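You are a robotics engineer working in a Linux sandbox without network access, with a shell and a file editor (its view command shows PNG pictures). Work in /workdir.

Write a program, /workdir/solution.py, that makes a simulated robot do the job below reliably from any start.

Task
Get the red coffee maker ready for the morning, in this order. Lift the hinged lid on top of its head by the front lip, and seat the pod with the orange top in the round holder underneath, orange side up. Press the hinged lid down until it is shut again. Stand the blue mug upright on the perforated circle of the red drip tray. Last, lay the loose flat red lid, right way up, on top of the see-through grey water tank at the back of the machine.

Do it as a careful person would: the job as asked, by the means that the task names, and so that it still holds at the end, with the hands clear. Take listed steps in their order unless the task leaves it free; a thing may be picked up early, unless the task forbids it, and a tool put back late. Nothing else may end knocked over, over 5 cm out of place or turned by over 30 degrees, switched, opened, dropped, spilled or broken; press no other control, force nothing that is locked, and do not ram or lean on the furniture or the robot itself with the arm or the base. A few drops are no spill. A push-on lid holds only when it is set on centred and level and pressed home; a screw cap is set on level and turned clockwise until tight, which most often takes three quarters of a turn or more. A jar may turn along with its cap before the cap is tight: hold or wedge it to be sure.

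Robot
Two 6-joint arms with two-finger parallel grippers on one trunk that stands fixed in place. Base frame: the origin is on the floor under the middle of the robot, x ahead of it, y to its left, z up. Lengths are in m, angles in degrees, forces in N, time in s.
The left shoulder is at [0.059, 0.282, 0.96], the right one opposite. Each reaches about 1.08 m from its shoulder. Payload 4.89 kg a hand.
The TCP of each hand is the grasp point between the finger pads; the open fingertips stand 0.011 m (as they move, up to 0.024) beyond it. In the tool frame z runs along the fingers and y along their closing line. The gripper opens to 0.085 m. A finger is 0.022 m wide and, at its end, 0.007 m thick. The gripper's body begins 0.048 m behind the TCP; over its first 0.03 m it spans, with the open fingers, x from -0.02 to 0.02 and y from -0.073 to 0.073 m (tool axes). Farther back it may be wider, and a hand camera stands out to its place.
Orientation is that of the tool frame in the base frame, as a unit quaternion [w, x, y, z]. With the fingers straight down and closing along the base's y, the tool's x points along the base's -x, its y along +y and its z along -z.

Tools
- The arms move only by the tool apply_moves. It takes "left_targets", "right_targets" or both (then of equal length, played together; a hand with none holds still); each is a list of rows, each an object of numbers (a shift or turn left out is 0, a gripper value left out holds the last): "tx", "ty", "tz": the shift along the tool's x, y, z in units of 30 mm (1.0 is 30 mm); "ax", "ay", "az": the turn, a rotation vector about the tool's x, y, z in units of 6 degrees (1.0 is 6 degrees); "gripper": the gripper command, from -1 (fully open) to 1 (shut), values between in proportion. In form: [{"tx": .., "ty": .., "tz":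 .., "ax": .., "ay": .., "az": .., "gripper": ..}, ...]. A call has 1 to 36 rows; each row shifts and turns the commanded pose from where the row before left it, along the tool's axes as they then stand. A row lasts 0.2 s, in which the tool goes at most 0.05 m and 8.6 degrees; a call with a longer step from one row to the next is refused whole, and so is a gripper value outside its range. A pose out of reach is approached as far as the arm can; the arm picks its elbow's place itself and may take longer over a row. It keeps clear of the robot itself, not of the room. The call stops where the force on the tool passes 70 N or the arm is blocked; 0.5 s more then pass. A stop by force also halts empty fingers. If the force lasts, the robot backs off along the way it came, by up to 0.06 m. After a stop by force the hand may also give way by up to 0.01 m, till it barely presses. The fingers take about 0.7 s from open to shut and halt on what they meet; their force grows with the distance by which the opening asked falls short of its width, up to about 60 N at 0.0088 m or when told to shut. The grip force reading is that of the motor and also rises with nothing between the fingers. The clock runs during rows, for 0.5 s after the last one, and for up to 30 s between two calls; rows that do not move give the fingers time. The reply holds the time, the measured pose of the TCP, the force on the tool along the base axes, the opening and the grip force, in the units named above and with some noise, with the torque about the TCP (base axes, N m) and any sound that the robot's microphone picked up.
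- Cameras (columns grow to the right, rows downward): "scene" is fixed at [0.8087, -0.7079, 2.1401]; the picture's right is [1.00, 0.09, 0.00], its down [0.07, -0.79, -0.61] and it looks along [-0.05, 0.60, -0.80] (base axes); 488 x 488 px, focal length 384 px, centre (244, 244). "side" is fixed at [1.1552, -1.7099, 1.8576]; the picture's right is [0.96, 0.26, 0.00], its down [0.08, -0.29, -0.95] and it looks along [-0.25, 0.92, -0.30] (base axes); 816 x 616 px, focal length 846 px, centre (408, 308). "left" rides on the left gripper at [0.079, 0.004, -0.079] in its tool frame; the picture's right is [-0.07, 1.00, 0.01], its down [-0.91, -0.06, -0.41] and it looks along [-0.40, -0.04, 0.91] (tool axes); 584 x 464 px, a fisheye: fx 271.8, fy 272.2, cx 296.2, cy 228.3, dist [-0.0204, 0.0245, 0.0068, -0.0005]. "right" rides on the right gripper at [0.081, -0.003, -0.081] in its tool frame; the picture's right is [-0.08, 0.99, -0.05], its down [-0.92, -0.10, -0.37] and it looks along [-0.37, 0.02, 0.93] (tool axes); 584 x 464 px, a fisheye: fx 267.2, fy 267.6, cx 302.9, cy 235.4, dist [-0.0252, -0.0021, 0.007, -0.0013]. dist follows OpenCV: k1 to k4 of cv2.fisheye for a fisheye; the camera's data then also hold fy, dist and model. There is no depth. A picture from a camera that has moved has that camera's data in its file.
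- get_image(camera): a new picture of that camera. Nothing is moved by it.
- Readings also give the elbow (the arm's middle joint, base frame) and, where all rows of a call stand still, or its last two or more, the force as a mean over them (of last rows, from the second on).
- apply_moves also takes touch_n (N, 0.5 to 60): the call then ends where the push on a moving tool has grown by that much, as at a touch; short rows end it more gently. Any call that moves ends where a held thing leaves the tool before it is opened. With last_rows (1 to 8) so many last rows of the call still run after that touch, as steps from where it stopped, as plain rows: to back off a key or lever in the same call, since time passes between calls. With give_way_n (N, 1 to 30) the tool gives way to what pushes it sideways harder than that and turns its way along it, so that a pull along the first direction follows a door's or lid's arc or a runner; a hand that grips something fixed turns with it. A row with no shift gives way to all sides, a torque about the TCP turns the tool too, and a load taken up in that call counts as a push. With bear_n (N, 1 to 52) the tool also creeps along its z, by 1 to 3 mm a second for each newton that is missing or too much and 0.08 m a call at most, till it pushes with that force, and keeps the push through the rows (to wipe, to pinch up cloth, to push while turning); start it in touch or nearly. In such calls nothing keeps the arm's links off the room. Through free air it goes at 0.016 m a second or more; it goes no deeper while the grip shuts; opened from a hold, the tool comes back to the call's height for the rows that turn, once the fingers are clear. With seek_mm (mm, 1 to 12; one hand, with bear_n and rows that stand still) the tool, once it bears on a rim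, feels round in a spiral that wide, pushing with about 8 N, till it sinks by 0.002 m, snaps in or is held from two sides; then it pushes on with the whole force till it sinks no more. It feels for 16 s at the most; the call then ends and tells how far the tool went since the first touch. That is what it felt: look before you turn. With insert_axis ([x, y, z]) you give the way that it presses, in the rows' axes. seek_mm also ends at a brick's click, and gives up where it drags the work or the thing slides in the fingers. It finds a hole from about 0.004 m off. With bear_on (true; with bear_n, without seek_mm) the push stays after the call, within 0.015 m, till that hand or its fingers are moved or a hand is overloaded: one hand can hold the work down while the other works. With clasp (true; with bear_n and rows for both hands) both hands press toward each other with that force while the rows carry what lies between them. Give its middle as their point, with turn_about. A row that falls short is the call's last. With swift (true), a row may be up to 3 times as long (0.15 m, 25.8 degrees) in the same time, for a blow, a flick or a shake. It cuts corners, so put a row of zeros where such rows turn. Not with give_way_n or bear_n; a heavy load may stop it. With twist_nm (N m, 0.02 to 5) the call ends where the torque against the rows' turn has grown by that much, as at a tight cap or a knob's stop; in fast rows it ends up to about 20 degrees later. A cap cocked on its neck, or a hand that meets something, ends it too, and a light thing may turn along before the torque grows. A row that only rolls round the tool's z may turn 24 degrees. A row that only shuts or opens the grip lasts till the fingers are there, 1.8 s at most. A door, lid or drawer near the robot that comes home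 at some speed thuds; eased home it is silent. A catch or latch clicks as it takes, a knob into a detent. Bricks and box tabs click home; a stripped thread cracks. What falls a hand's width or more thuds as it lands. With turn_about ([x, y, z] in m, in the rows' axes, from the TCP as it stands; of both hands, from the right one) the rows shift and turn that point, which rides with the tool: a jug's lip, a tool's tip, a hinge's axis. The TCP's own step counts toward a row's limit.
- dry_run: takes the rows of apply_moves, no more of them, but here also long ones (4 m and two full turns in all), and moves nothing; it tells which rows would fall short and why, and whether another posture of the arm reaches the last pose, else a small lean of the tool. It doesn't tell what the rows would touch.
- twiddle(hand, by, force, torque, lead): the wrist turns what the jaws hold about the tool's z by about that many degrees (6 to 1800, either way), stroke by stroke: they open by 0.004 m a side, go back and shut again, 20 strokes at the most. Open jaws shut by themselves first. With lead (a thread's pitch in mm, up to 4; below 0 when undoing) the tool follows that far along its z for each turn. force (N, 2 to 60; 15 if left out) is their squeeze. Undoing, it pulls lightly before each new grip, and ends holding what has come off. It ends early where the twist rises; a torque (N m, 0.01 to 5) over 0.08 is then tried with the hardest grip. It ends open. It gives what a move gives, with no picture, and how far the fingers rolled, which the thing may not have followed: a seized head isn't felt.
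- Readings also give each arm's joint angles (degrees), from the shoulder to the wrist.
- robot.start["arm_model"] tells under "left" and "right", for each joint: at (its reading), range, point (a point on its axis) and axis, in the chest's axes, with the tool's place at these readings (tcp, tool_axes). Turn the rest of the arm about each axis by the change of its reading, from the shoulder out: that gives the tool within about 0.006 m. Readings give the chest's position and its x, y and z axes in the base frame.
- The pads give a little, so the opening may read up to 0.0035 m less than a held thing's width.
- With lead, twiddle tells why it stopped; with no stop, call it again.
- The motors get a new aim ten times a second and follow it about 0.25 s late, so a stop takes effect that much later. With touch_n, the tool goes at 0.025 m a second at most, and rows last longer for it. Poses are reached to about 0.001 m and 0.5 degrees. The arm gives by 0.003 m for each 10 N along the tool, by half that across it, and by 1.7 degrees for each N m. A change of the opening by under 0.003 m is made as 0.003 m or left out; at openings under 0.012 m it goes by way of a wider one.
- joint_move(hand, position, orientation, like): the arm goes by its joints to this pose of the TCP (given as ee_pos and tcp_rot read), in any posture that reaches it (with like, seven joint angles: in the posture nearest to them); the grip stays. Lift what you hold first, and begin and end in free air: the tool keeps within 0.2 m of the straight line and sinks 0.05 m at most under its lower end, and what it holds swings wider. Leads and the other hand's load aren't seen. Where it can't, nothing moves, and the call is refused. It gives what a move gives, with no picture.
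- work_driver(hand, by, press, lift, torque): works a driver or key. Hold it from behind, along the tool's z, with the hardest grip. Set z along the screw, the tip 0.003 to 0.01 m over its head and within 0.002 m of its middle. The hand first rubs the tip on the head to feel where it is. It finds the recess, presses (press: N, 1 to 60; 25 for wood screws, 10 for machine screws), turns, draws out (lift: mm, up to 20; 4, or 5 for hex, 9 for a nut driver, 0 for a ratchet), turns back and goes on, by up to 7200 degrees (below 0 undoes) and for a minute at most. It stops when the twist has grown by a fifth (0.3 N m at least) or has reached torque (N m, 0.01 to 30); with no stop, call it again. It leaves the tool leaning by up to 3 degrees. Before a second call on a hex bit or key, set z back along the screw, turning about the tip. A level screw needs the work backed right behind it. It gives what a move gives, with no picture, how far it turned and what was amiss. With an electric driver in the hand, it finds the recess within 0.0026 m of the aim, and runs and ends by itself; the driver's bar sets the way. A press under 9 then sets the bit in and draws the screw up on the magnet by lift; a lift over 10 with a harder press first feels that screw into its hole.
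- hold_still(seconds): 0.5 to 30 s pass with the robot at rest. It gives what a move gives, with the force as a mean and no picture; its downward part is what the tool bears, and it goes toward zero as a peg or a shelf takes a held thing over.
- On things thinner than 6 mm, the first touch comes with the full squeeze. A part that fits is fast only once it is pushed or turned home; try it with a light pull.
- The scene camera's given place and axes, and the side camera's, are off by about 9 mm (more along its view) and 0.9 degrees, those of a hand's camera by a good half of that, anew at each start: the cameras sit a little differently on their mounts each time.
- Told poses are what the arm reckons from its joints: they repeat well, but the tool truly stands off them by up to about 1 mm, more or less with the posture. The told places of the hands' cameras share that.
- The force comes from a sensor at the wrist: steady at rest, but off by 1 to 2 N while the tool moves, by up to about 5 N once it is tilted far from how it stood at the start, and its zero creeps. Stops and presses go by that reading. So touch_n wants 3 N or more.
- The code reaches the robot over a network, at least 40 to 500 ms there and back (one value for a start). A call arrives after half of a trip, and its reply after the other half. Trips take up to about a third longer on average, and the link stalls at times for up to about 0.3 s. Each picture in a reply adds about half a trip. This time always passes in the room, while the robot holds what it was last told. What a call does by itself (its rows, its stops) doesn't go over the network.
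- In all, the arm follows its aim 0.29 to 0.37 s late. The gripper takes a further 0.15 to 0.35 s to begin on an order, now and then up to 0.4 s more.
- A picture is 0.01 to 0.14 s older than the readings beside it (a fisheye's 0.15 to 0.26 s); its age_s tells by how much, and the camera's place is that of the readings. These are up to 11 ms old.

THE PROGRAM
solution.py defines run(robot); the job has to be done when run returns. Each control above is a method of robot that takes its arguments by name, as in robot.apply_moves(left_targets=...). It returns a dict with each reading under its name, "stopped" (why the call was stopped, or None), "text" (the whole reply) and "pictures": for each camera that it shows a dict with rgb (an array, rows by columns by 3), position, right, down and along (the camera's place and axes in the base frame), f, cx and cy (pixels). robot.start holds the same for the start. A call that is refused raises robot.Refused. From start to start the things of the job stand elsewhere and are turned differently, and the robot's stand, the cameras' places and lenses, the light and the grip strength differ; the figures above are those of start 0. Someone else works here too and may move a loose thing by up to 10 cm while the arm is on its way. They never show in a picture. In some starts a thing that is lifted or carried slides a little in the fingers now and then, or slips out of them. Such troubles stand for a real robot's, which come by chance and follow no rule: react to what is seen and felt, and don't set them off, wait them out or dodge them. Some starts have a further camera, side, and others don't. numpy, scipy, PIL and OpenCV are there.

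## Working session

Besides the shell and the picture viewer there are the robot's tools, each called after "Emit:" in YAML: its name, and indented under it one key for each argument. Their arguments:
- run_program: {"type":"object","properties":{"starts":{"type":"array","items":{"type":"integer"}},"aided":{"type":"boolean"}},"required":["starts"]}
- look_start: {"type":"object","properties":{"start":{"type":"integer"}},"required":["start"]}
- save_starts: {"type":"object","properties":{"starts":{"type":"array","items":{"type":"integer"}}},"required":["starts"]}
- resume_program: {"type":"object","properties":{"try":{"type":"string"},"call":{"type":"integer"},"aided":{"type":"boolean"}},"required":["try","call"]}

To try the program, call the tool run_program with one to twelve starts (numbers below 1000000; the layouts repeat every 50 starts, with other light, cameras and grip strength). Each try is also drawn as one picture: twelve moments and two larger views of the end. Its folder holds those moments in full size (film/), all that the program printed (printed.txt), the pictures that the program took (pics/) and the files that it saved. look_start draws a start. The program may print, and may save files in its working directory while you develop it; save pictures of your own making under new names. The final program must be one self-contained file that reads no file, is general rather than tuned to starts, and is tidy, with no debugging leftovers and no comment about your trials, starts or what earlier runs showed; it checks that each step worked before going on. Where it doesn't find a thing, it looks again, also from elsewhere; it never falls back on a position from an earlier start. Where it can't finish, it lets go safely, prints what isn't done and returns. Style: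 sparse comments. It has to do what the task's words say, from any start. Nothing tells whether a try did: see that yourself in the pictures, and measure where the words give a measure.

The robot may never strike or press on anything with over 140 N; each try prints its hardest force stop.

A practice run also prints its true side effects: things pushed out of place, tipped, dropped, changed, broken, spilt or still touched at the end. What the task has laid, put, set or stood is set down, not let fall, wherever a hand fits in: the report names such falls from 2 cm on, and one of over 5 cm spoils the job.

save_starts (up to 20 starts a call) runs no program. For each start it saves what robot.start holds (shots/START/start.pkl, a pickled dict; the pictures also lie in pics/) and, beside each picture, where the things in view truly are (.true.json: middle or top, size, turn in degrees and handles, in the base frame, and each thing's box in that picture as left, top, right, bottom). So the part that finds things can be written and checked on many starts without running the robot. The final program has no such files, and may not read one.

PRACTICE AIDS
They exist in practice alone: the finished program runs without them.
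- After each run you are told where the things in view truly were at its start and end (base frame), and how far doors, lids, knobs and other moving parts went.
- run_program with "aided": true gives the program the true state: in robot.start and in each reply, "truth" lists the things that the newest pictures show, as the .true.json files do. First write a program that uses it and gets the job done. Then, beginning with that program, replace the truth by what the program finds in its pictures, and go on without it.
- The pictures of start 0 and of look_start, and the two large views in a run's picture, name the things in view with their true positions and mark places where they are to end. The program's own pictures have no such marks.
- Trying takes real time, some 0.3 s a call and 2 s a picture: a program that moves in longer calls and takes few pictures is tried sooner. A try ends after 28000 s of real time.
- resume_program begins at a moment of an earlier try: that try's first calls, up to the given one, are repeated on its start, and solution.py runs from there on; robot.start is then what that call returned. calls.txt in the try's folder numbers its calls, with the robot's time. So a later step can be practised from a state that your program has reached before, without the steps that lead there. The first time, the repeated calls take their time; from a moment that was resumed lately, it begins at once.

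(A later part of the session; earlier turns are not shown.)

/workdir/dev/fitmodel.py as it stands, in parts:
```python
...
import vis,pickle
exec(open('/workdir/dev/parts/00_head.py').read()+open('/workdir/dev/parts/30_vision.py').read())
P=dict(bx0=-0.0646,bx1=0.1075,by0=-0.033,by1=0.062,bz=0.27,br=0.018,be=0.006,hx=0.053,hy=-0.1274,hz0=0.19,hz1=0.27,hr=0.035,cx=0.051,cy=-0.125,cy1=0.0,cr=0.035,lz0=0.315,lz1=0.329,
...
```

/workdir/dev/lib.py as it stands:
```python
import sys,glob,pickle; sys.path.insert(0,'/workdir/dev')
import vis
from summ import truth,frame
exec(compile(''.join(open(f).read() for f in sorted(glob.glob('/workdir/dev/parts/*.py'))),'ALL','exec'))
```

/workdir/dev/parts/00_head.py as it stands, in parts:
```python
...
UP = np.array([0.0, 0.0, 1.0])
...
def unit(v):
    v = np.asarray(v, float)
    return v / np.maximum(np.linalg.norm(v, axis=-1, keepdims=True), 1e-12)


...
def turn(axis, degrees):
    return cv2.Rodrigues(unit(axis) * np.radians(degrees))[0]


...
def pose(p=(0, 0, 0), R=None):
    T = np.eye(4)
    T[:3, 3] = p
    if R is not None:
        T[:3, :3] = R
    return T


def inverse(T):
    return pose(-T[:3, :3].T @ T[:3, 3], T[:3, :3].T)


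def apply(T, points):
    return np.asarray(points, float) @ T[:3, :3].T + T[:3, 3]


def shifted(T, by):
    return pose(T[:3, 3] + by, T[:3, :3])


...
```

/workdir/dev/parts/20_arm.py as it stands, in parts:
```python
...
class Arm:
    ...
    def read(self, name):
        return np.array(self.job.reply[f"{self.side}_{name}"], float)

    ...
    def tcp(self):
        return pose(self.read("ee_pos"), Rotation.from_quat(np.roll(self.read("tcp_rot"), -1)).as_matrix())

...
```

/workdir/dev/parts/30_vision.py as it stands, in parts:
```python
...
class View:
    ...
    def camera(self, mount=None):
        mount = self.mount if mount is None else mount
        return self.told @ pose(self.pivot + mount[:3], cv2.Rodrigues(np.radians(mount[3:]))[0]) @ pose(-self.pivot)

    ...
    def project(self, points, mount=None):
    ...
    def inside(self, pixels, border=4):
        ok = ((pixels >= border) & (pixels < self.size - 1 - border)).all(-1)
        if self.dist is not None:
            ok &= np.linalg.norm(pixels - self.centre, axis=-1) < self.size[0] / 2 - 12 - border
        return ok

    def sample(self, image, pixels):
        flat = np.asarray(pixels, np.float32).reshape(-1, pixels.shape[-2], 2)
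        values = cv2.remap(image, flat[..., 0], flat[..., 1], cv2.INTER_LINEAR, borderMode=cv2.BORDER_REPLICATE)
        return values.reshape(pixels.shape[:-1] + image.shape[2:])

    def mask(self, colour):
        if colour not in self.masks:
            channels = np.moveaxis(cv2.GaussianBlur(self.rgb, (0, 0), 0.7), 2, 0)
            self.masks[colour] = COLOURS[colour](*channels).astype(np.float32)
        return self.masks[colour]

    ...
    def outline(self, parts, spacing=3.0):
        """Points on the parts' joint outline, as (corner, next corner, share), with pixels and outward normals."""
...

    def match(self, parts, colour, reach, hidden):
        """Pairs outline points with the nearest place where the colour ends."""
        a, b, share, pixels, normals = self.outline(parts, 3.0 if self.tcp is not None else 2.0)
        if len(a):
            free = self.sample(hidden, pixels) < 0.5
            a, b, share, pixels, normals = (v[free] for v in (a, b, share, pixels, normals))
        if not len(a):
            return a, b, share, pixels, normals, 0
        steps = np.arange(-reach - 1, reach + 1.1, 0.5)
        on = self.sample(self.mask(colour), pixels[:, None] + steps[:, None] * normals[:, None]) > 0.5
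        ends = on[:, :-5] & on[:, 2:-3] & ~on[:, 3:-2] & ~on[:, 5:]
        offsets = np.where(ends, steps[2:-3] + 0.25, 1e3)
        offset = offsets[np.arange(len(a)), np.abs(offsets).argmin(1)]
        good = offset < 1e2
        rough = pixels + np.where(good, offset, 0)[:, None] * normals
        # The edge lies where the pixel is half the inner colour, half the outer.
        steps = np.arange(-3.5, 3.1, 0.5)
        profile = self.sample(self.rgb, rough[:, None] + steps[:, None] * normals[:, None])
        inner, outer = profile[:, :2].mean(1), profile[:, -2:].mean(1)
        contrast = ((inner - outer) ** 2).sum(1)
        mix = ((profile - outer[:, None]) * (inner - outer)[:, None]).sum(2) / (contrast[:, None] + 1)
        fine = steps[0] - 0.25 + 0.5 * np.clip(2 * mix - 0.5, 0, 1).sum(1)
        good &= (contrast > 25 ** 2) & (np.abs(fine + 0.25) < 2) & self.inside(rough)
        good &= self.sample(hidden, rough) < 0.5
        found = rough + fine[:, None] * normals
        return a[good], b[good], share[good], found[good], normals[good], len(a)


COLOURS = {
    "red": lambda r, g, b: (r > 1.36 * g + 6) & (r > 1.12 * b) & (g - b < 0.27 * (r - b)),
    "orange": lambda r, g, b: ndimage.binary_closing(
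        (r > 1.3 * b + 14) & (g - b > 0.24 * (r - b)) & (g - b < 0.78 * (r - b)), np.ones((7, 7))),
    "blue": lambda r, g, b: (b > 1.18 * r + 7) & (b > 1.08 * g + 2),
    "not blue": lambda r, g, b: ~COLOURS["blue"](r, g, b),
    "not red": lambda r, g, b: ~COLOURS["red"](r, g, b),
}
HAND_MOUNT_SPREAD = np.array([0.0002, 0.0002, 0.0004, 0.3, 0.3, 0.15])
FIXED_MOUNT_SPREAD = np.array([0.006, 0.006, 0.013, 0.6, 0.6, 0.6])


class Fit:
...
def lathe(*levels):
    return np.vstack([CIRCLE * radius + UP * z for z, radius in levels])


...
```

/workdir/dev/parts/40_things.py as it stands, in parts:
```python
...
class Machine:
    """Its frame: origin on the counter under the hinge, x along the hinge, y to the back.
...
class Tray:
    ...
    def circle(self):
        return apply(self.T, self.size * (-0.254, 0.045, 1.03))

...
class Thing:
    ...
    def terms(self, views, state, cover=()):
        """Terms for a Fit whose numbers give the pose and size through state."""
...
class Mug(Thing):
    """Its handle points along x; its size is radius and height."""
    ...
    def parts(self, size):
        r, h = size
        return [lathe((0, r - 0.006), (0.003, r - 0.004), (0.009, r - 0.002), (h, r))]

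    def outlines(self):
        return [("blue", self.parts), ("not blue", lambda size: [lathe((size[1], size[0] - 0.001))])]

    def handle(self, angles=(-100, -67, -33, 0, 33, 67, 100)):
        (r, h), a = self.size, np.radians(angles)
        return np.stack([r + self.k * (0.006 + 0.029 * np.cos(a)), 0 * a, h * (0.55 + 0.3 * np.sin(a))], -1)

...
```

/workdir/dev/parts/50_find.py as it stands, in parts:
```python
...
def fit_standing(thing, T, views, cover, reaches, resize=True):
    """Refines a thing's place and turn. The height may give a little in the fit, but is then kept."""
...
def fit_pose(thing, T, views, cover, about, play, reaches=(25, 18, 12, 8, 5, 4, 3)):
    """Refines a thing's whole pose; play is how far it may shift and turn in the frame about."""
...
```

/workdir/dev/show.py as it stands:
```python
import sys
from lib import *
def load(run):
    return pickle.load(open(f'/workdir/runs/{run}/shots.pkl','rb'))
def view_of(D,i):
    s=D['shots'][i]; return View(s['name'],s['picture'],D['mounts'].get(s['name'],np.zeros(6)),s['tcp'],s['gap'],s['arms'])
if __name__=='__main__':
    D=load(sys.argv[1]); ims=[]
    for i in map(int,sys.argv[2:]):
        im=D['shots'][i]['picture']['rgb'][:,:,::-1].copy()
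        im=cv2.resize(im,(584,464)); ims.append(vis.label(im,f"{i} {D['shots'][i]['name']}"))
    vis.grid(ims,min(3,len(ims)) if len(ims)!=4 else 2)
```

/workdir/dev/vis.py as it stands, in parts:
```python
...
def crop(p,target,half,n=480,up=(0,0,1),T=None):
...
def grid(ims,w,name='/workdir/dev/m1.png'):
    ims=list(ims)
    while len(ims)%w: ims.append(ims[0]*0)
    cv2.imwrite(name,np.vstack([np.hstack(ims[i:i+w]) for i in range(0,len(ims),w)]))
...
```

View /workdir/dev/m1.png

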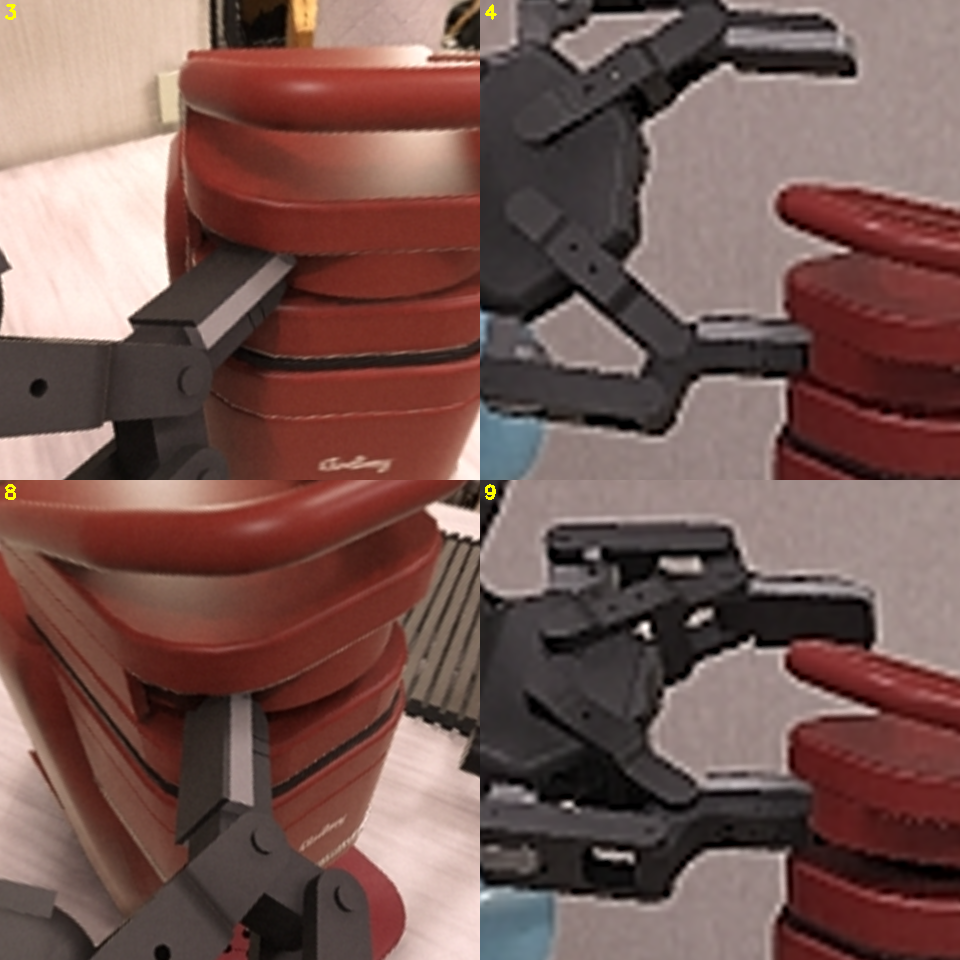

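```bash
cd /workdir/dev; grep -n -A13 "located.*mug" ../runs/010_start12/log.txt | cut -c1-230 | head -22; echo; grep -A11 -m1 "located.*mug" ../runs/010_start1/log.txt | cut -c1-230
```

```text
28:[69 p25 165s] located fit 0.22/119 mug err [ 1.7 -0.1 -0. ] yaw -2.2 lean 0.0/0 size [ 0.  -2.1]
29-[69 p25 165s] plan mug 1.1629 right False 55.0 0.0125
30-[71 p26 170s] hover fit 0.33/72 [0.0003 4.0287]
31-[71 p26 170s] pick mug err [ 2.  -0.1 -0. ] yaw -2.2 lean 0.0/0 size [ 0.  -2.1]
32-[72 p26 174s] down None [ 2.2 -0.6 0.2] [0.0011 0.2244]
33-[73 p26 176s] gripped 0.0141 29.3 [ 2.4 -0.8 0.2]
34-[75 p27 178s] hold fit 0.29/90 [0.0013 0.0004 0.0031 0.8444 8.8749 0.109 ] 0.0141 30.4 [ 2.1 -0.5 -2.8] mug err [-4.3 -2.7  6.1] yaw 0.4 lean 8.9/0 size [ 0.  -2.1]
35-[76 p27 183s] carried None
36-[77 p28 183s] hold fit 0.23/73 [-0.0005 0.0001 0.0015 -0.102 0.0754 0.1075] 0.0141 29.5 [-1.3 0.9 4.1] mug err [ 2.9 -5.8  3.6] yaw 0.7 lean 1.0/7 size [ 0.  -2.1]
37-[80 p28 190s] lowered TOUCH [-0.2 0.8 1.6] [ 0.0002 0.0009 -0.0016] mug err [-0.3 -1.5 -3.3] yaw -0.6 lean 0.3/0 size [ 0.  -2.1]
38-[85 p30 198s] inspect fit 0.36/151 [-4.4582 0.4361 2.7815] mug err [-3.7 -0.6  0.8] yaw 0.7 lean 2.2/0 size [ 0.  -2.1]
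39-[88 p32 201s] located fit 1.00/110 tank lid err [-0.6 -0.1  0.9] yaw 0.3 lean 0.0/0
40-[88 p32 201s] plan tank lid 6.7156 right False 42.0 0.0394
41-[91 p33 214s] hover fit 1.00/154 [0.0008 0.1533]

[76 p27 175s] located fit 0.29/143 mug err [-3.1 -2.7  1.4] yaw -1.4 lean 0.0/0 size [-1.4 -1.9]
[76 p27 175s] plan mug 1.3826 right False 55.0 0.0125
[78 p28 181s] hover fit 0.17/37 [0.002 0.3845]
[78 p28 181s] TROUBLE the mug is no longer where it was
[86 p33 189s] located fit 0.25/124 mug err [-6.3 -3.1  2.1] yaw -2.0 lean 0.0/0 size [-3.  -0.7]
[86 p33 189s] plan mug 1.3918 right False 55.0 0.0125
[88 p34 193s] hover fit 0.20/43 [0.0017 0.3666]
[88 p34 193s] pick mug err [-6.  -1.4  2.1] yaw -2.0 lean 0.0/0 size [-3.  -0.7]
[89 p34 197s] down None [ 0.4 1.8 -0.4] [0.0012 0.3307]
[90 p34 199s] gripped 0.0144 20.5 [0.5 2. 0.1]
[92 p35 202s] hold fit 0.28/88 [ 0.0017 0.0001 0.0028 -2.6855 8.8955 -2.7567] 0.0144 21.1 [ 0.5 2. -3.4] mug err [ 1.7 -1.2  8.9] yaw -0.3 lean 9.3/1 size [-3.  -0.7]
[93 p35 208s] carried None
```

```bash
cd /workdir/dev; python3 show.py 010_start12 22 23 24 26 27 28
```

```text
(no output)
```

View /workdir/dev/m1.png

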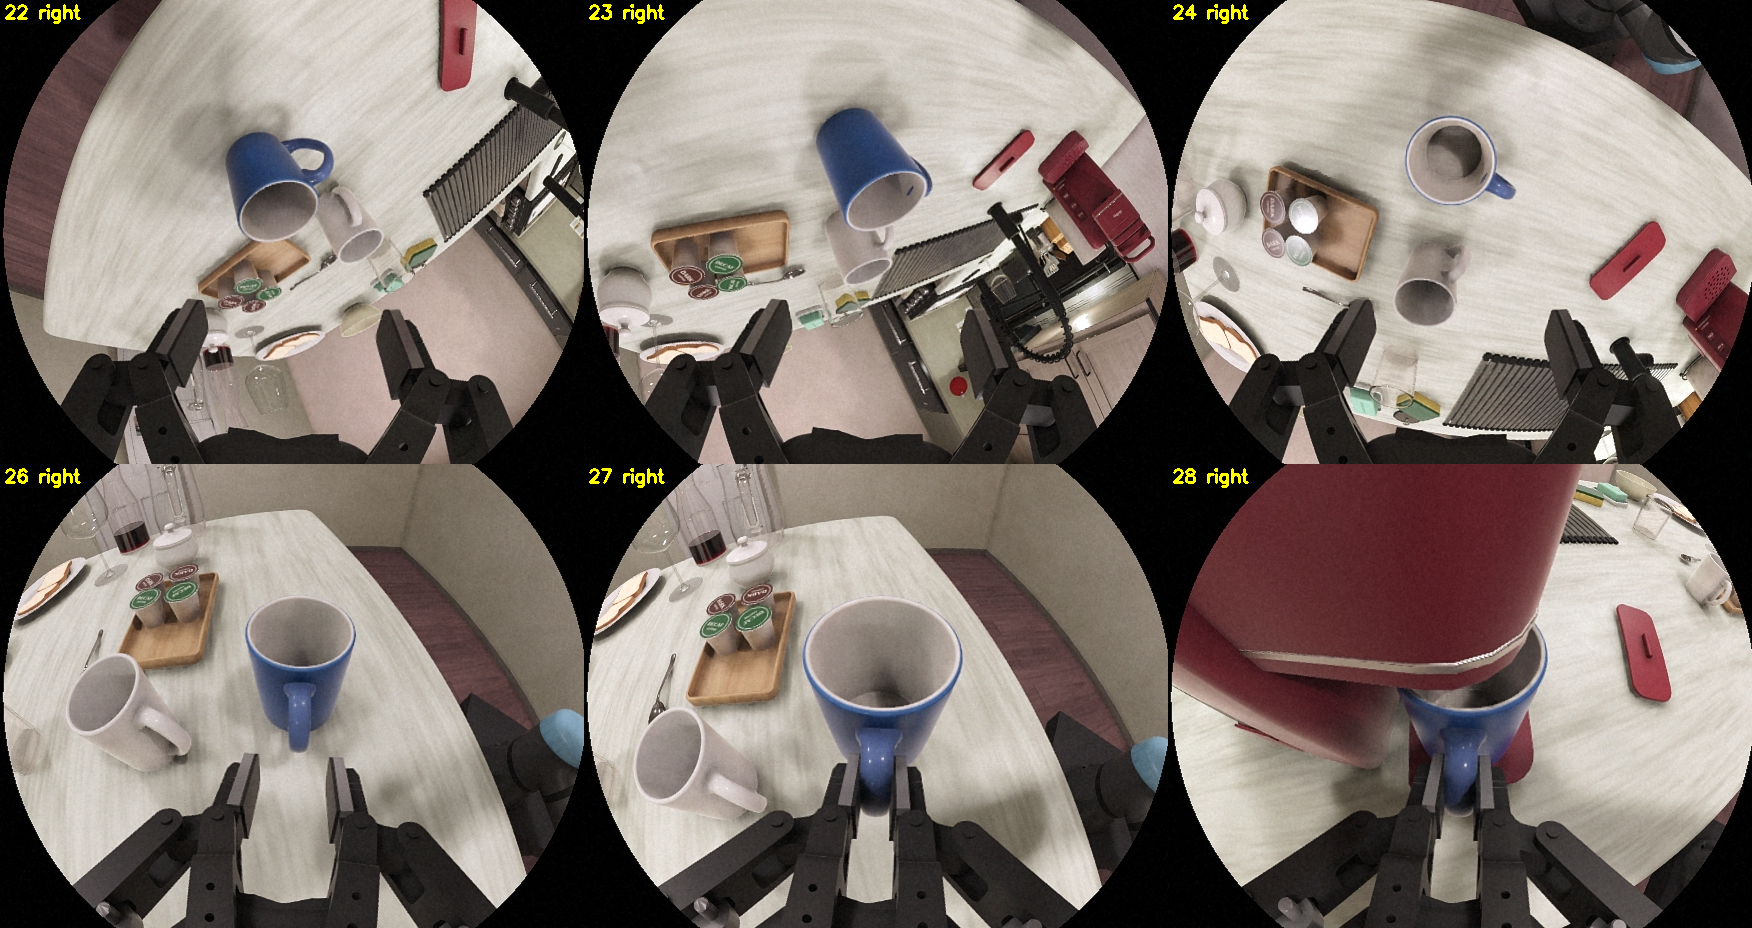

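```bash
cd /workdir/dev; cat > v2.py <<'E'
from show import *
def true_mug(D,i):
    s=D['shots'][i]; m=Machine(s['machine']); x=s['truth']['mug']; th=Mug(m.scale)
    th.size=np.array([x['size'][1]/2,x['size'][2]])
    th.T=pose((*x['centre'][:2],x['centre'][2]-x['size'][2]/2),turn(UP,x['yaw']))@pose((-(x['size'][0]-x['size'][1])/2,0,0))
    return th,x
if __name__=='__main__':
  ims=[]
  for run,ids in (('010_start12',(22,23,27)),('010_start1',(24,25,35))):
    D=load(run)
    for i in ids:
        v=view_of(D,i); s=D['shots'][i]; th,x=true_mug(D,i); print(x,th.k)
        im,to=vis.crop(s['picture'],th.T[:3,3]+UP*0.055,0.08,600,T=v.camera())
        r,h=th.size
        for P in (lathe((h,r)),lathe((0.009,r-0.002)),th.handle()):
            for p in to(apply(th.T,P)): cv2.circle(im,tuple(np.round(p).astype(int)),1,(0,255,255),-1)
        ims.append(im)
  vis.grid(ims,3)
E
python3 v2.py | cut -c1-250
```

```text
{'name': 'mug', 'centre': [0.272, -0.825, 1.068], 'size': [0.119, 0.08, 0.106], 'yaw': 33.0, 'tilt': 0, 'foot_top_z': [1.015, 1.12], 'handles': [[0.319, -0.795, 1.076]]} 0.9844634307189976
{'name': 'mug', 'centre': [0.272, -0.825, 1.068], 'size': [0.119, 0.08, 0.106], 'yaw': 33.0, 'tilt': 0, 'foot_top_z': [1.015, 1.12], 'handles': [[0.319, -0.795, 1.076]]} 0.9844634307189976
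{'name': 'mug', 'centre': [0.273, -0.826, 1.108], 'size': [0.119, 0.08, 0.106], 'yaw': 31.0, 'tilt': 0, 'foot_top_z': [1.055, 1.161], 'handles': [[0.32, -0.797, 1.116]]} 0.9844634307189976
{'name': 'mug', 'centre': [0.713, -0.389, 0.952], 'size': [0.12, 0.081, 0.094], 'yaw': -152.0, 'tilt': 0, 'foot_top_z': [0.905, 0.999], 'handles': [[0.664, -0.415, 0.96]]} 0.983304463220553
{'name': 'mug', 'centre': [0.713, -0.389, 0.952], 'size': [0.12, 0.081, 0.094], 'yaw': -152.0, 'tilt': 0, 'foot_top_z': [0.905, 0.999], 'handles': [[0.664, -0.415, 0.96]]} 0.983304463220553
{'name': 'mug', 'centre': [0.712, -0.388, 0.991], 'size': [0.12, 0.081, 0.094], 'yaw': -154.0, 'tilt': 1, 'foot_top_z': [0.943, 1.038], 'handles': [[0.662, -0.412, 0.999]]} 0.983304463220553
```

View /workdir/dev/m1.png

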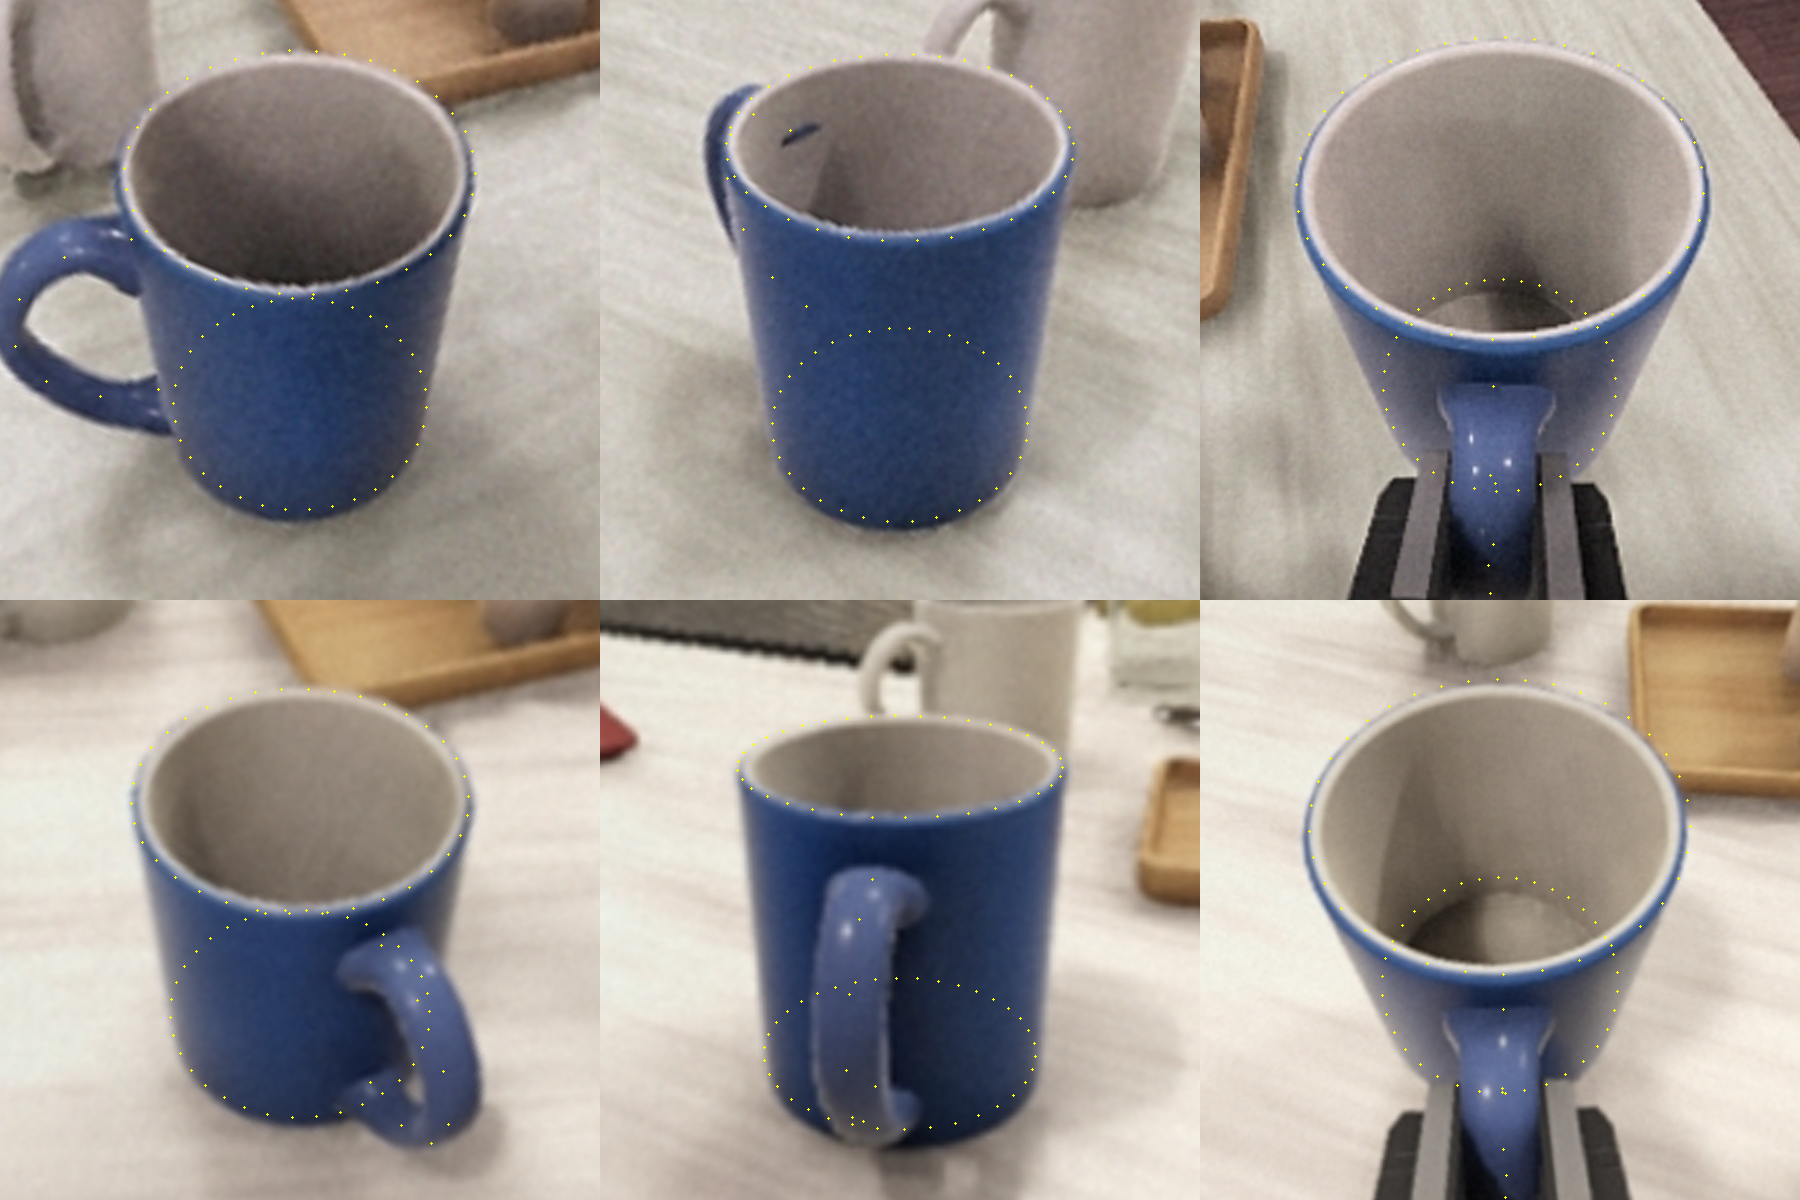

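```bash
cd /workdir/dev; python3 - <<'E'
import re
p='parts/30_vision.py'; s=open(p).read()
a=s.index('    def match(self'); b=s.index('COLOURS = {')
s=s[:a]+'''    def match(self, parts, colour, reach, hidden):
        """Pairs outline points with nearby places where the colour ends."""
        a, b, share, pixels, normals = self.outline(parts, 3.0 if self.tcp is not None else 2.0)
        if len(a):
            free = self.sample(hidden, pixels) < 0.5
            a, b, share, pixels, normals = (v[free] for v in (a, b, share, pixels, normals))
        if not len(a):
            return a, b, share, pixels, normals, 0
        found, good = (self.glaze_ends if "blue" in colour else self.colour_ends)(colour, pixels, normals, reach)
        good &= self.inside(found) & (self.sample(hidden, found) < 0.5)
        return a[good], b[good], share[good], found[good], normals[good], len(a)

    def colour_ends(self, colour, pixels, normals, reach):
        steps = np.arange(-reach - 1, reach + 1.1, 0.5)
        on = self.sample(self.mask(colour), pixels[:, None] + steps[:, None] * normals[:, None]) > 0.5
        ends = on[:, :-5] & on[:, 2:-3] & ~on[:, 3:-2] & ~on[:, 5:]
        offsets = np.where(ends, steps[2:-3] + 0.25, 1e3)
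        offset = offsets[np.arange(len(pixels)), np.abs(offsets).argmin(1)]
        good = offset < 1e2
        rough = pixels + np.where(good, offset, 0)[:, None] * normals
        # The edge lies where the pixel is half the inner colour, half the outer.
        steps = np.arange(-3.5, 3.1, 0.5)
        profile = self.sample(self.rgb, rough[:, None] + steps[:, None] * normals[:, None])
        inner, outer = profile[:, :2].mean(1), profile[:, -2:].mean(1)
        contrast = ((inner - outer) ** 2).sum(1)
        mix = ((profile - outer[:, None]) * (inner - outer)[:, None]).sum(2) / (contrast[:, None] + 1)
        fine = steps[0] - 0.25 + 0.5 * np.clip(2 * mix - 0.5, 0, 1).sum(1)
        return rough + fine[:, None] * normals, good & (contrast > 25 ** 2) & (np.abs(fine + 0.25) < 2)

    def glaze_ends(self, colour, pixels, normals, reach):
        """Blue glaze pales toward its outline, so its end is taken as the steepest rise in red beside blue."""
        away = normals if colour == "blue" else -normals
        steps = np.arange(-reach - 14, reach + 1.1, 0.5)
        line = pixels[:, None] + steps[:, None] * away[:, None]
        slope = ndimage.gaussian_filter1d(self.sample(self.rgb, line)[..., 0], 1.5, order=1, mode="nearest")
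        beside = ndimage.maximum_filter1d(self.sample(self.mask("blue"), line), 25, origin=12) > 0.5
        peaks = beside & (slope == ndimage.maximum_filter1d(slope, 3)) & (np.abs(steps) <= reach)
        best = (peaks * slope / (1 + (steps / reach) ** 2)).argmax(1)
        before, top, after = (slope[np.arange(len(pixels)), best + i] for i in (-1, 0, 1))
        offset = steps[best] + 0.25 * (after - before) / np.maximum(2 * top - before - after, 1e-3)
        return pixels + offset[:, None] * away, peaks.any(1) & (top > 3.5)


'''+s[b:]
s=s.replace('''    "not blue": lambda r, g, b: ~COLOURS["blue"](r, g, b),
    "not red": lambda r, g, b: ~COLOURS["red"](r, g, b),
''','')
open(p,'w').write(s)
p='parts/40_things.py'; s=open(p).read()
s=s.replace("(0.009, r - 0.002), (h, r))]","(0.009, r - 0.002), (h - 0.002, r), (h, r - 0.0015))]").replace("size[0] - 0.001))])]","size[0] - 0.0022))])]")
open(p,'w').write(s)
E
cat > t9.py <<'E'
from v2 import *
rng=np.random.default_rng(0)
def cases():
    for f in sorted(glob.glob('/workdir/runs/*/shots.pkl')):
        run=f.split('/')[-2]
        if int(run[:3])<10: continue
        D=load(run)
        for i,s in enumerate(D['shots']):
            if s['tcp'] is None or s['machine'] is None or not s['things'] or 'mug' not in s['truth'] or s['truth']['mug']['tilt']>1: continue
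            th,x=true_mug(D,i); v=view_of(D,i); c=apply(inverse(v.told),th.T[:3,3]+UP*0.05)
            if np.linalg.norm(c)<0.36 and unit(c)[2]>0.85: yield run,i,v,th
if __name__=='__main__':
  ims=[]
  for run,i,v,th in cases():
    T=shifted(th.T,np.array([*rng.normal(size=2)*0.003,0])); size=th.size.copy()
    if v.gap<0.02:
        f=fit_pose(th,th.T,[v],[],v.tcp@pose((0,0,0.014)),th.play); print(run,i,'held',f'{f.share:.2f}',np.round(f.values*([1000]*3+[1]*3),1))
    else:
        th.size=Mug(th.k).size if v.gap>0.08 else size
        f=fit_standing(th,T,[v],[],(22,15,10,6,4,3),resize=v.gap>0.08); print(run,i,f'{v.gap:.2f} {f.share:.2f}',np.round((f.T-th.T)[:2,3]*1000,1),np.round((f.size-size)*1000,1))
E
python3 t9.py
```

```text
010_start1 24 0.09 0.46 [-2.4 -0.7] [-0.4 -0.8]
010_start1 25 0.09 0.64 [-1.9 -2.2] [-0.4 -0.9]
010_start1 26 0.09 0.09 [-3.2 -1.8] [-0.5  3.7]
010_start1 28 0.03 0.49 [-3.4 -1. ] [-0.  0.]
010_start1 30 0.09 0.46 [-4.8 -0.8] [-0.9 -0.5]
010_start1 31 0.09 0.54 [-4.5 -2.5] [-0.6  0.1]
010_start1 32 0.09 0.16 [-3.9 -1.6] [-0.3  3.9]
010_start1 34 0.03 0.48 [-3.6 -1.3] [-0.  0.]
010_start1 35 held 0.40 [-0.8 -0.1 -2.6  0.2  1.3 -1. ]
010_start1 37 0.03 0.34 [-1.4 -3.8] [-0.  0.]
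010_start1 38 0.09 0.63 [-0.4 -2.8] [-0.8 -0.6]
010_start1 40 0.09 0.38 [-3.3 -0.6] [-0.3 -0.1]
010_start1 41 0.09 0.42 [-2.8 -2.1] [-0.6 -0.3]
010_start1 42 0.09 0.57 [-1.5 -2.2] [-1.7 -0.7]
010_start1 43 0.09 0.23 [-2.5 -1.8] [0.2 0.8]
010_start1 45 0.03 0.36 [-1.8 -3.5] [0. 0.]
010_start1 46 held 0.39 [-0.5 -0.3 -2.1  0.3  1.9 -0.5]
010_start1 48 0.03 0.38 [-0.2 -3.5] [0. 0.]
010_start1 49 0.09 0.49 [ 0.4 -2.1] [-0.7 -0.5]
010_start1 51 0.09 0.46 [-2. -0.] [0.1 0.2]
010_start1 52 0.09 0.56 [-0.7 -1.5] [-0.1 -0.4]
010_start1 53 0.09 0.17 [-0.7 -3.3] [-0.4  2.5]
010_start1 55 0.03 0.41 [-0.3 -3.8] [-0.  0.]
010_start1 56 held 0.36 [-0.8 -0.1 -4.  -0.7  1.6 -1. ]
010_start1 58 0.03 0.28 [-1.1 -3.4] [0. 0.]
010_start1 59 0.09 0.54 [ 0.1 -2.1] [-1.  -0.8]
010_start1 61 0.09 0.40 [-2.6 -0.1] [-0.2  0.2]
010_start1 62 0.09 0.31 [-2.2 -2.1] [ 0.  -0.3]
010_start1 63 0.09 0.31 [-1.9 -2.2] [-0.  -0.6]
010_start1 64 0.09 0.48 [-2.5  0.9] [-0.2 -0.6]
010_start1 65 0.09 0.56 [-1.3 -0.4] [-0.1 -1.2]
010_start1 66 0.09 0.31 [-0.9 -0.8] [1.4 0.3]
010_start1 68 0.03 0.34 [-1.1 -3.5] [0. 0.]
010_start1 69 held 0.37 [-0.4 -0.  -3.8 -0.9  0.9 -0.9]
010_start1 71 0.03 0.28 [ 0.7 -2.6] [0. 0.]
010_start1 72 0.09 0.50 [ 1.  -1.6] [-0.2 -0.6]
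010_start1 74 0.09 0.47 [-1.8  1.1] [-0.3 -0.2]
010_start1 75 0.09 0.55 [-1.3 -1. ] [-0.5 -0.3]
010_start1 76 0.09 0.07 [-1.1 -2. ] [-0.5  3.9]
010_start1 78 0.03 0.43 [-0.1 -2.3] [-0. -0.]
010_start1 79 held 0.40 [-0.3 -0.2 -3.6 -0.6  1.7 -0.5]
010_start1 80 held 0.34 [-0.  -0.3 -3.6 -0.   2.1 -0.8]
010_start12 22 0.08 0.49 [0.6 2.7] [0.4 0.2]
010_start12 23 0.08 0.59 [-1.3  0.7] [-0.1 -0.4]
010_start12 24 0.08 0.33 [ 1.9 -0.2] [ 2.6 -5.1]
010_start12 26 0.03 0.56 [3.2 1.4] [0. 0.]
010_start12 27 held 0.51 [-0.4 -0.2 -4.  -0.6  0.9  0.4]
010_start12 29 0.03 0.30 [-2.2  2.2] [0. 0.]
010_start12 30 0.08 0.69 [-6.5 -1.1] [-0.5 -1.4]
```

```bash
cd /workdir/dev; cat > v3.py <<'E'
from v2 import *
def draw(v,th,T,reach=4,Z=4,half=75,cover=()):
    c=v.project(apply(T,(0,0,th.seen_at))); x0,y0=(c-half).astype(int)
    M=np.array([[Z,0,-x0*Z],[0,Z,-y0*Z]],float)
    im=cv2.warpAffine(np.clip(v.rgb,0,255).astype('u1')[:,:,::-1],M,(2*half*Z,2*half*Z),flags=cv2.INTER_CUBIC)
    for view,col,shape,hid in th.terms([v],lambda x:(T,th.size),cover):
        for p in v.outline(shape(0))[3]: cv2.circle(im,tuple(np.round((p-(x0,y0))*Z).astype(int)),1,(0,255,255),-1)
        for p in v.match(shape(0),col,reach,hid)[3]: cv2.circle(im,tuple(np.round((p-(x0,y0))*Z).astype(int)),1,(0,0,255) if col=='blue' else (0,255,0),-1)
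    return cv2.resize(im,(600,600))
if __name__=='__main__':
  ims=[]
  for run,ids in (('010_start12',(22,24,27)),('010_start1',(30,34,35))):
    D=load(run)
    for i in ids:
        v=view_of(D,i); th,x=true_mug(D,i); ims.append(draw(v,th,th.T,4,*((4,75) if v.gap>0.08 else (3,110))))
  vis.grid(ims,3)
E
python3 v3.py
```

```text
(no output)
```

View /workdir/dev/m1.png

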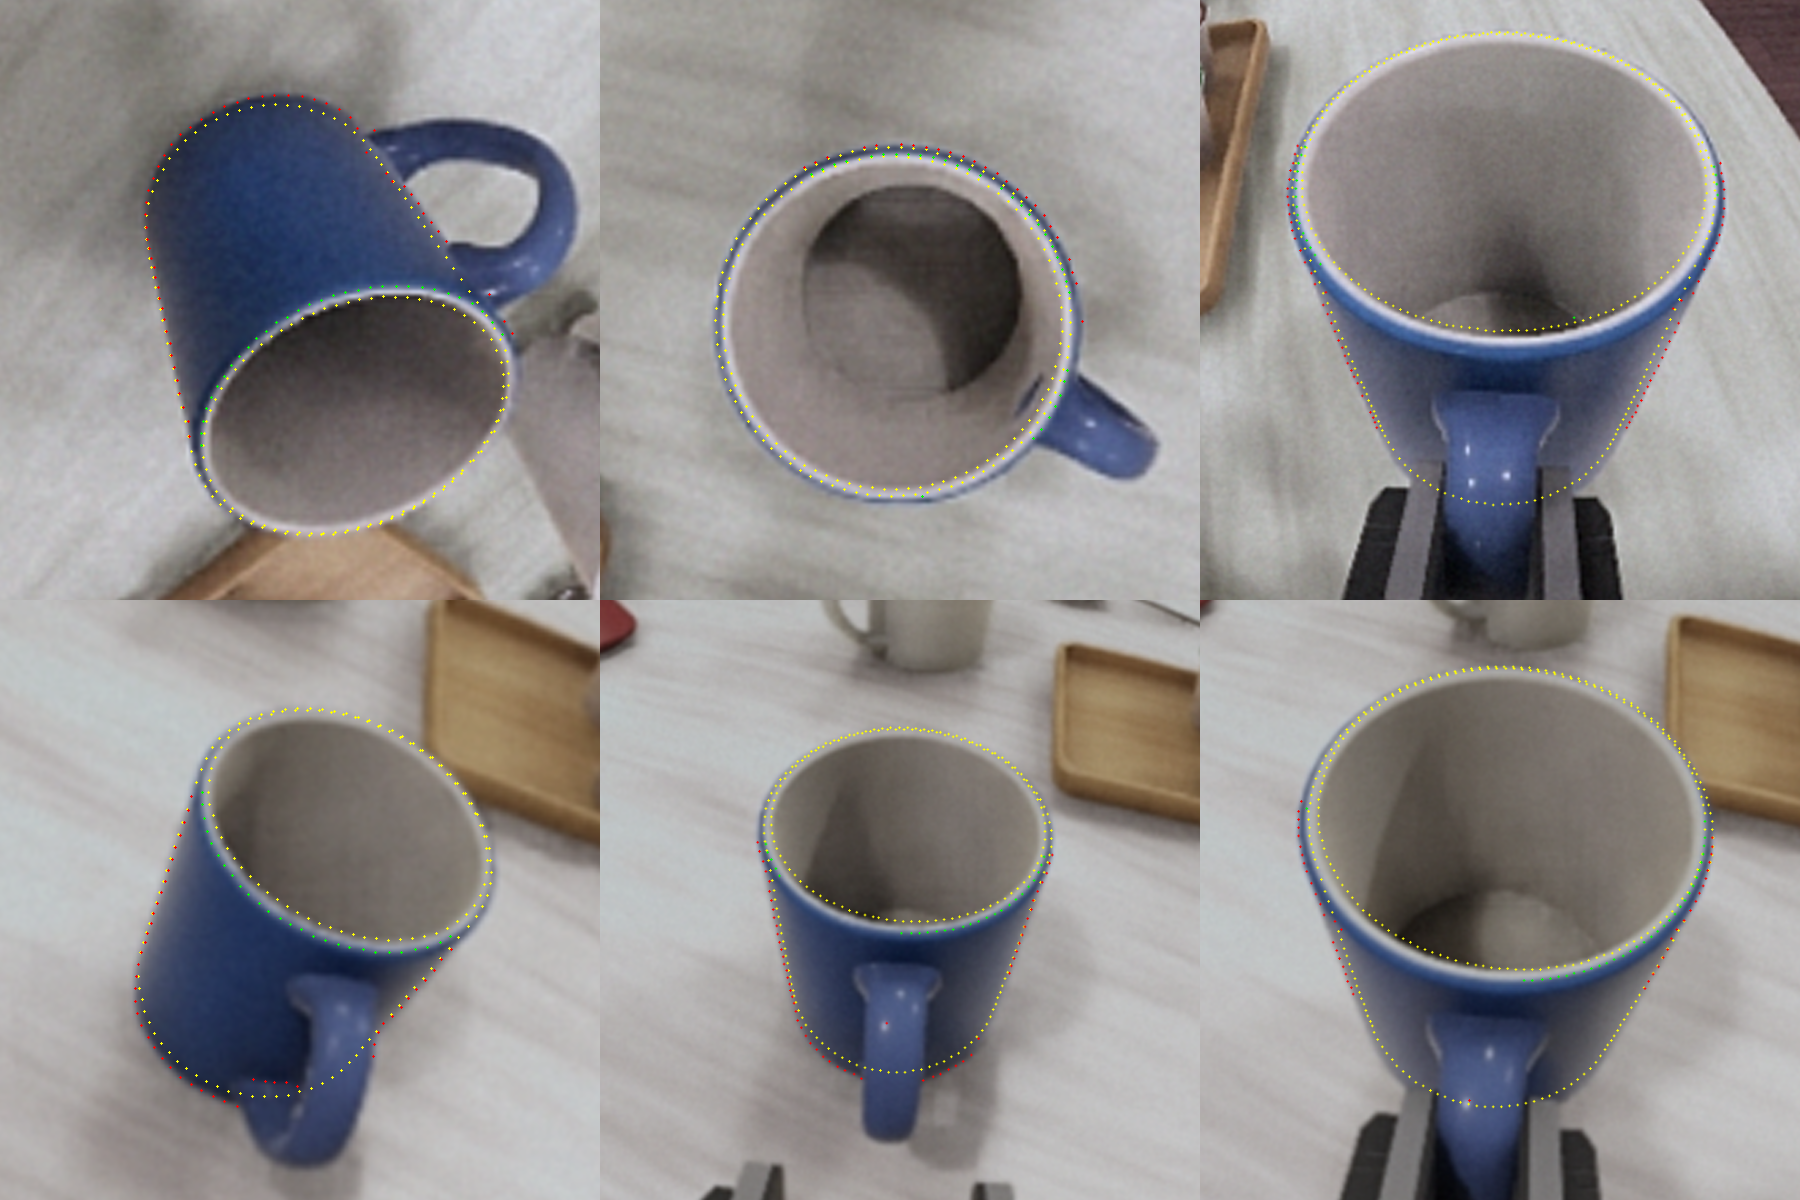

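```bash
cd /workdir/dev; cat > t10.py <<'E'
from t9 import *
C=[c for c in cases() if (c[0],c[1]) not in (('010_start12',30),('010_start12',29))]
C=[c for c in C if c[0]!='010_start1' or c[1]<47]
for rim,dz,foot in ((0.0022,0,0.002),(0.001,0.001,0.002),(0.001,0.001,0.001),(0.001,0.001,0.0003),(0.0012,0.0016,0.0003),(0.0007,0.0008,0.0003)):
    Mug.parts=lambda self,s: [lathe((0,s[0]-foot-0.004),(0.002,s[0]-foot-0.0015),(0.006,s[0]-foot),(s[1]-0.002,s[0]),(s[1],s[0]-0.002))]
    Mug.outlines=lambda self: [("blue", self.parts), ("not blue", lambda s: [lathe((s[1]-dz, s[0]-rim))])]
    A,B,H=[],[],[]
    for run,i,v,th in C:
        size=th.size.copy(); to=unit((v.told[:3,3]-th.T[:3,3])*(1,1,0))
        if v.gap<0.02: f=fit_pose(th,th.T,[v],[],v.tcp@pose((0,0,0.014)),th.play); H.append([*f.values*([1000]*3+[1]*3),f.share])
        else:
            f=fit_standing(th,th.T,[v],[],(10,6,4,3),resize=v.gap>0.08); e=(f.T-th.T)[:3,3]*1000
            (A if v.gap>0.08 else B).append([e@to,np.linalg.norm(e),*(f.size-size)*1000,f.share])
    print(rim,dz,foot,*[np.round(np.median(x,0),2) for x in (A,B,H)])
E
python3 t10.py
```

```text
0.0022 0 0.002 [ 1.78  1.99 -0.07 -1.08  0.45] [ 3.55  3.57 -0.   -0.01  0.48] [-0.62 -0.19 -2.66  0.29  1.27 -0.47  0.41]
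0.001 0.001 0.002 [ 1.87  2.05 -0.13  0.72  0.45] [ 1.63  1.86 -0.    0.    0.44] [ 0.75 -0.17 -2.72  0.22 -0.54 -0.35  0.4 ]
0.001 0.001 0.001 [ 1.    1.53 -0.4  -0.16  0.45] [ 1.64  1.77 -0.   -0.    0.46] [ 0.54 -0.04 -2.08  0.24  0.44 -0.37  0.4 ]
0.001 0.001 0.0003 [ 0.26  1.47 -0.43 -0.66  0.45] [ 1.54  1.66 -0.   -0.    0.43] [ 0.29  0.07 -1.47  0.3   1.12 -0.43  0.4 ]
0.0012 0.0016 0.0003 [ 0.17  1.4  -0.44 -0.22  0.46] [ 1.44  1.58 -0.   -0.    0.42] [ 0.5   0.11 -1.74  0.32  1.09 -0.51  0.41]
0.0007 0.0008 0.0003 [ 0.41  1.25 -0.55 -0.49  0.45] [ 1.32  1.47 -0.   -0.    0.44] [ 0.61 -0.01 -1.59  0.24  0.94 -0.46  0.39]
```

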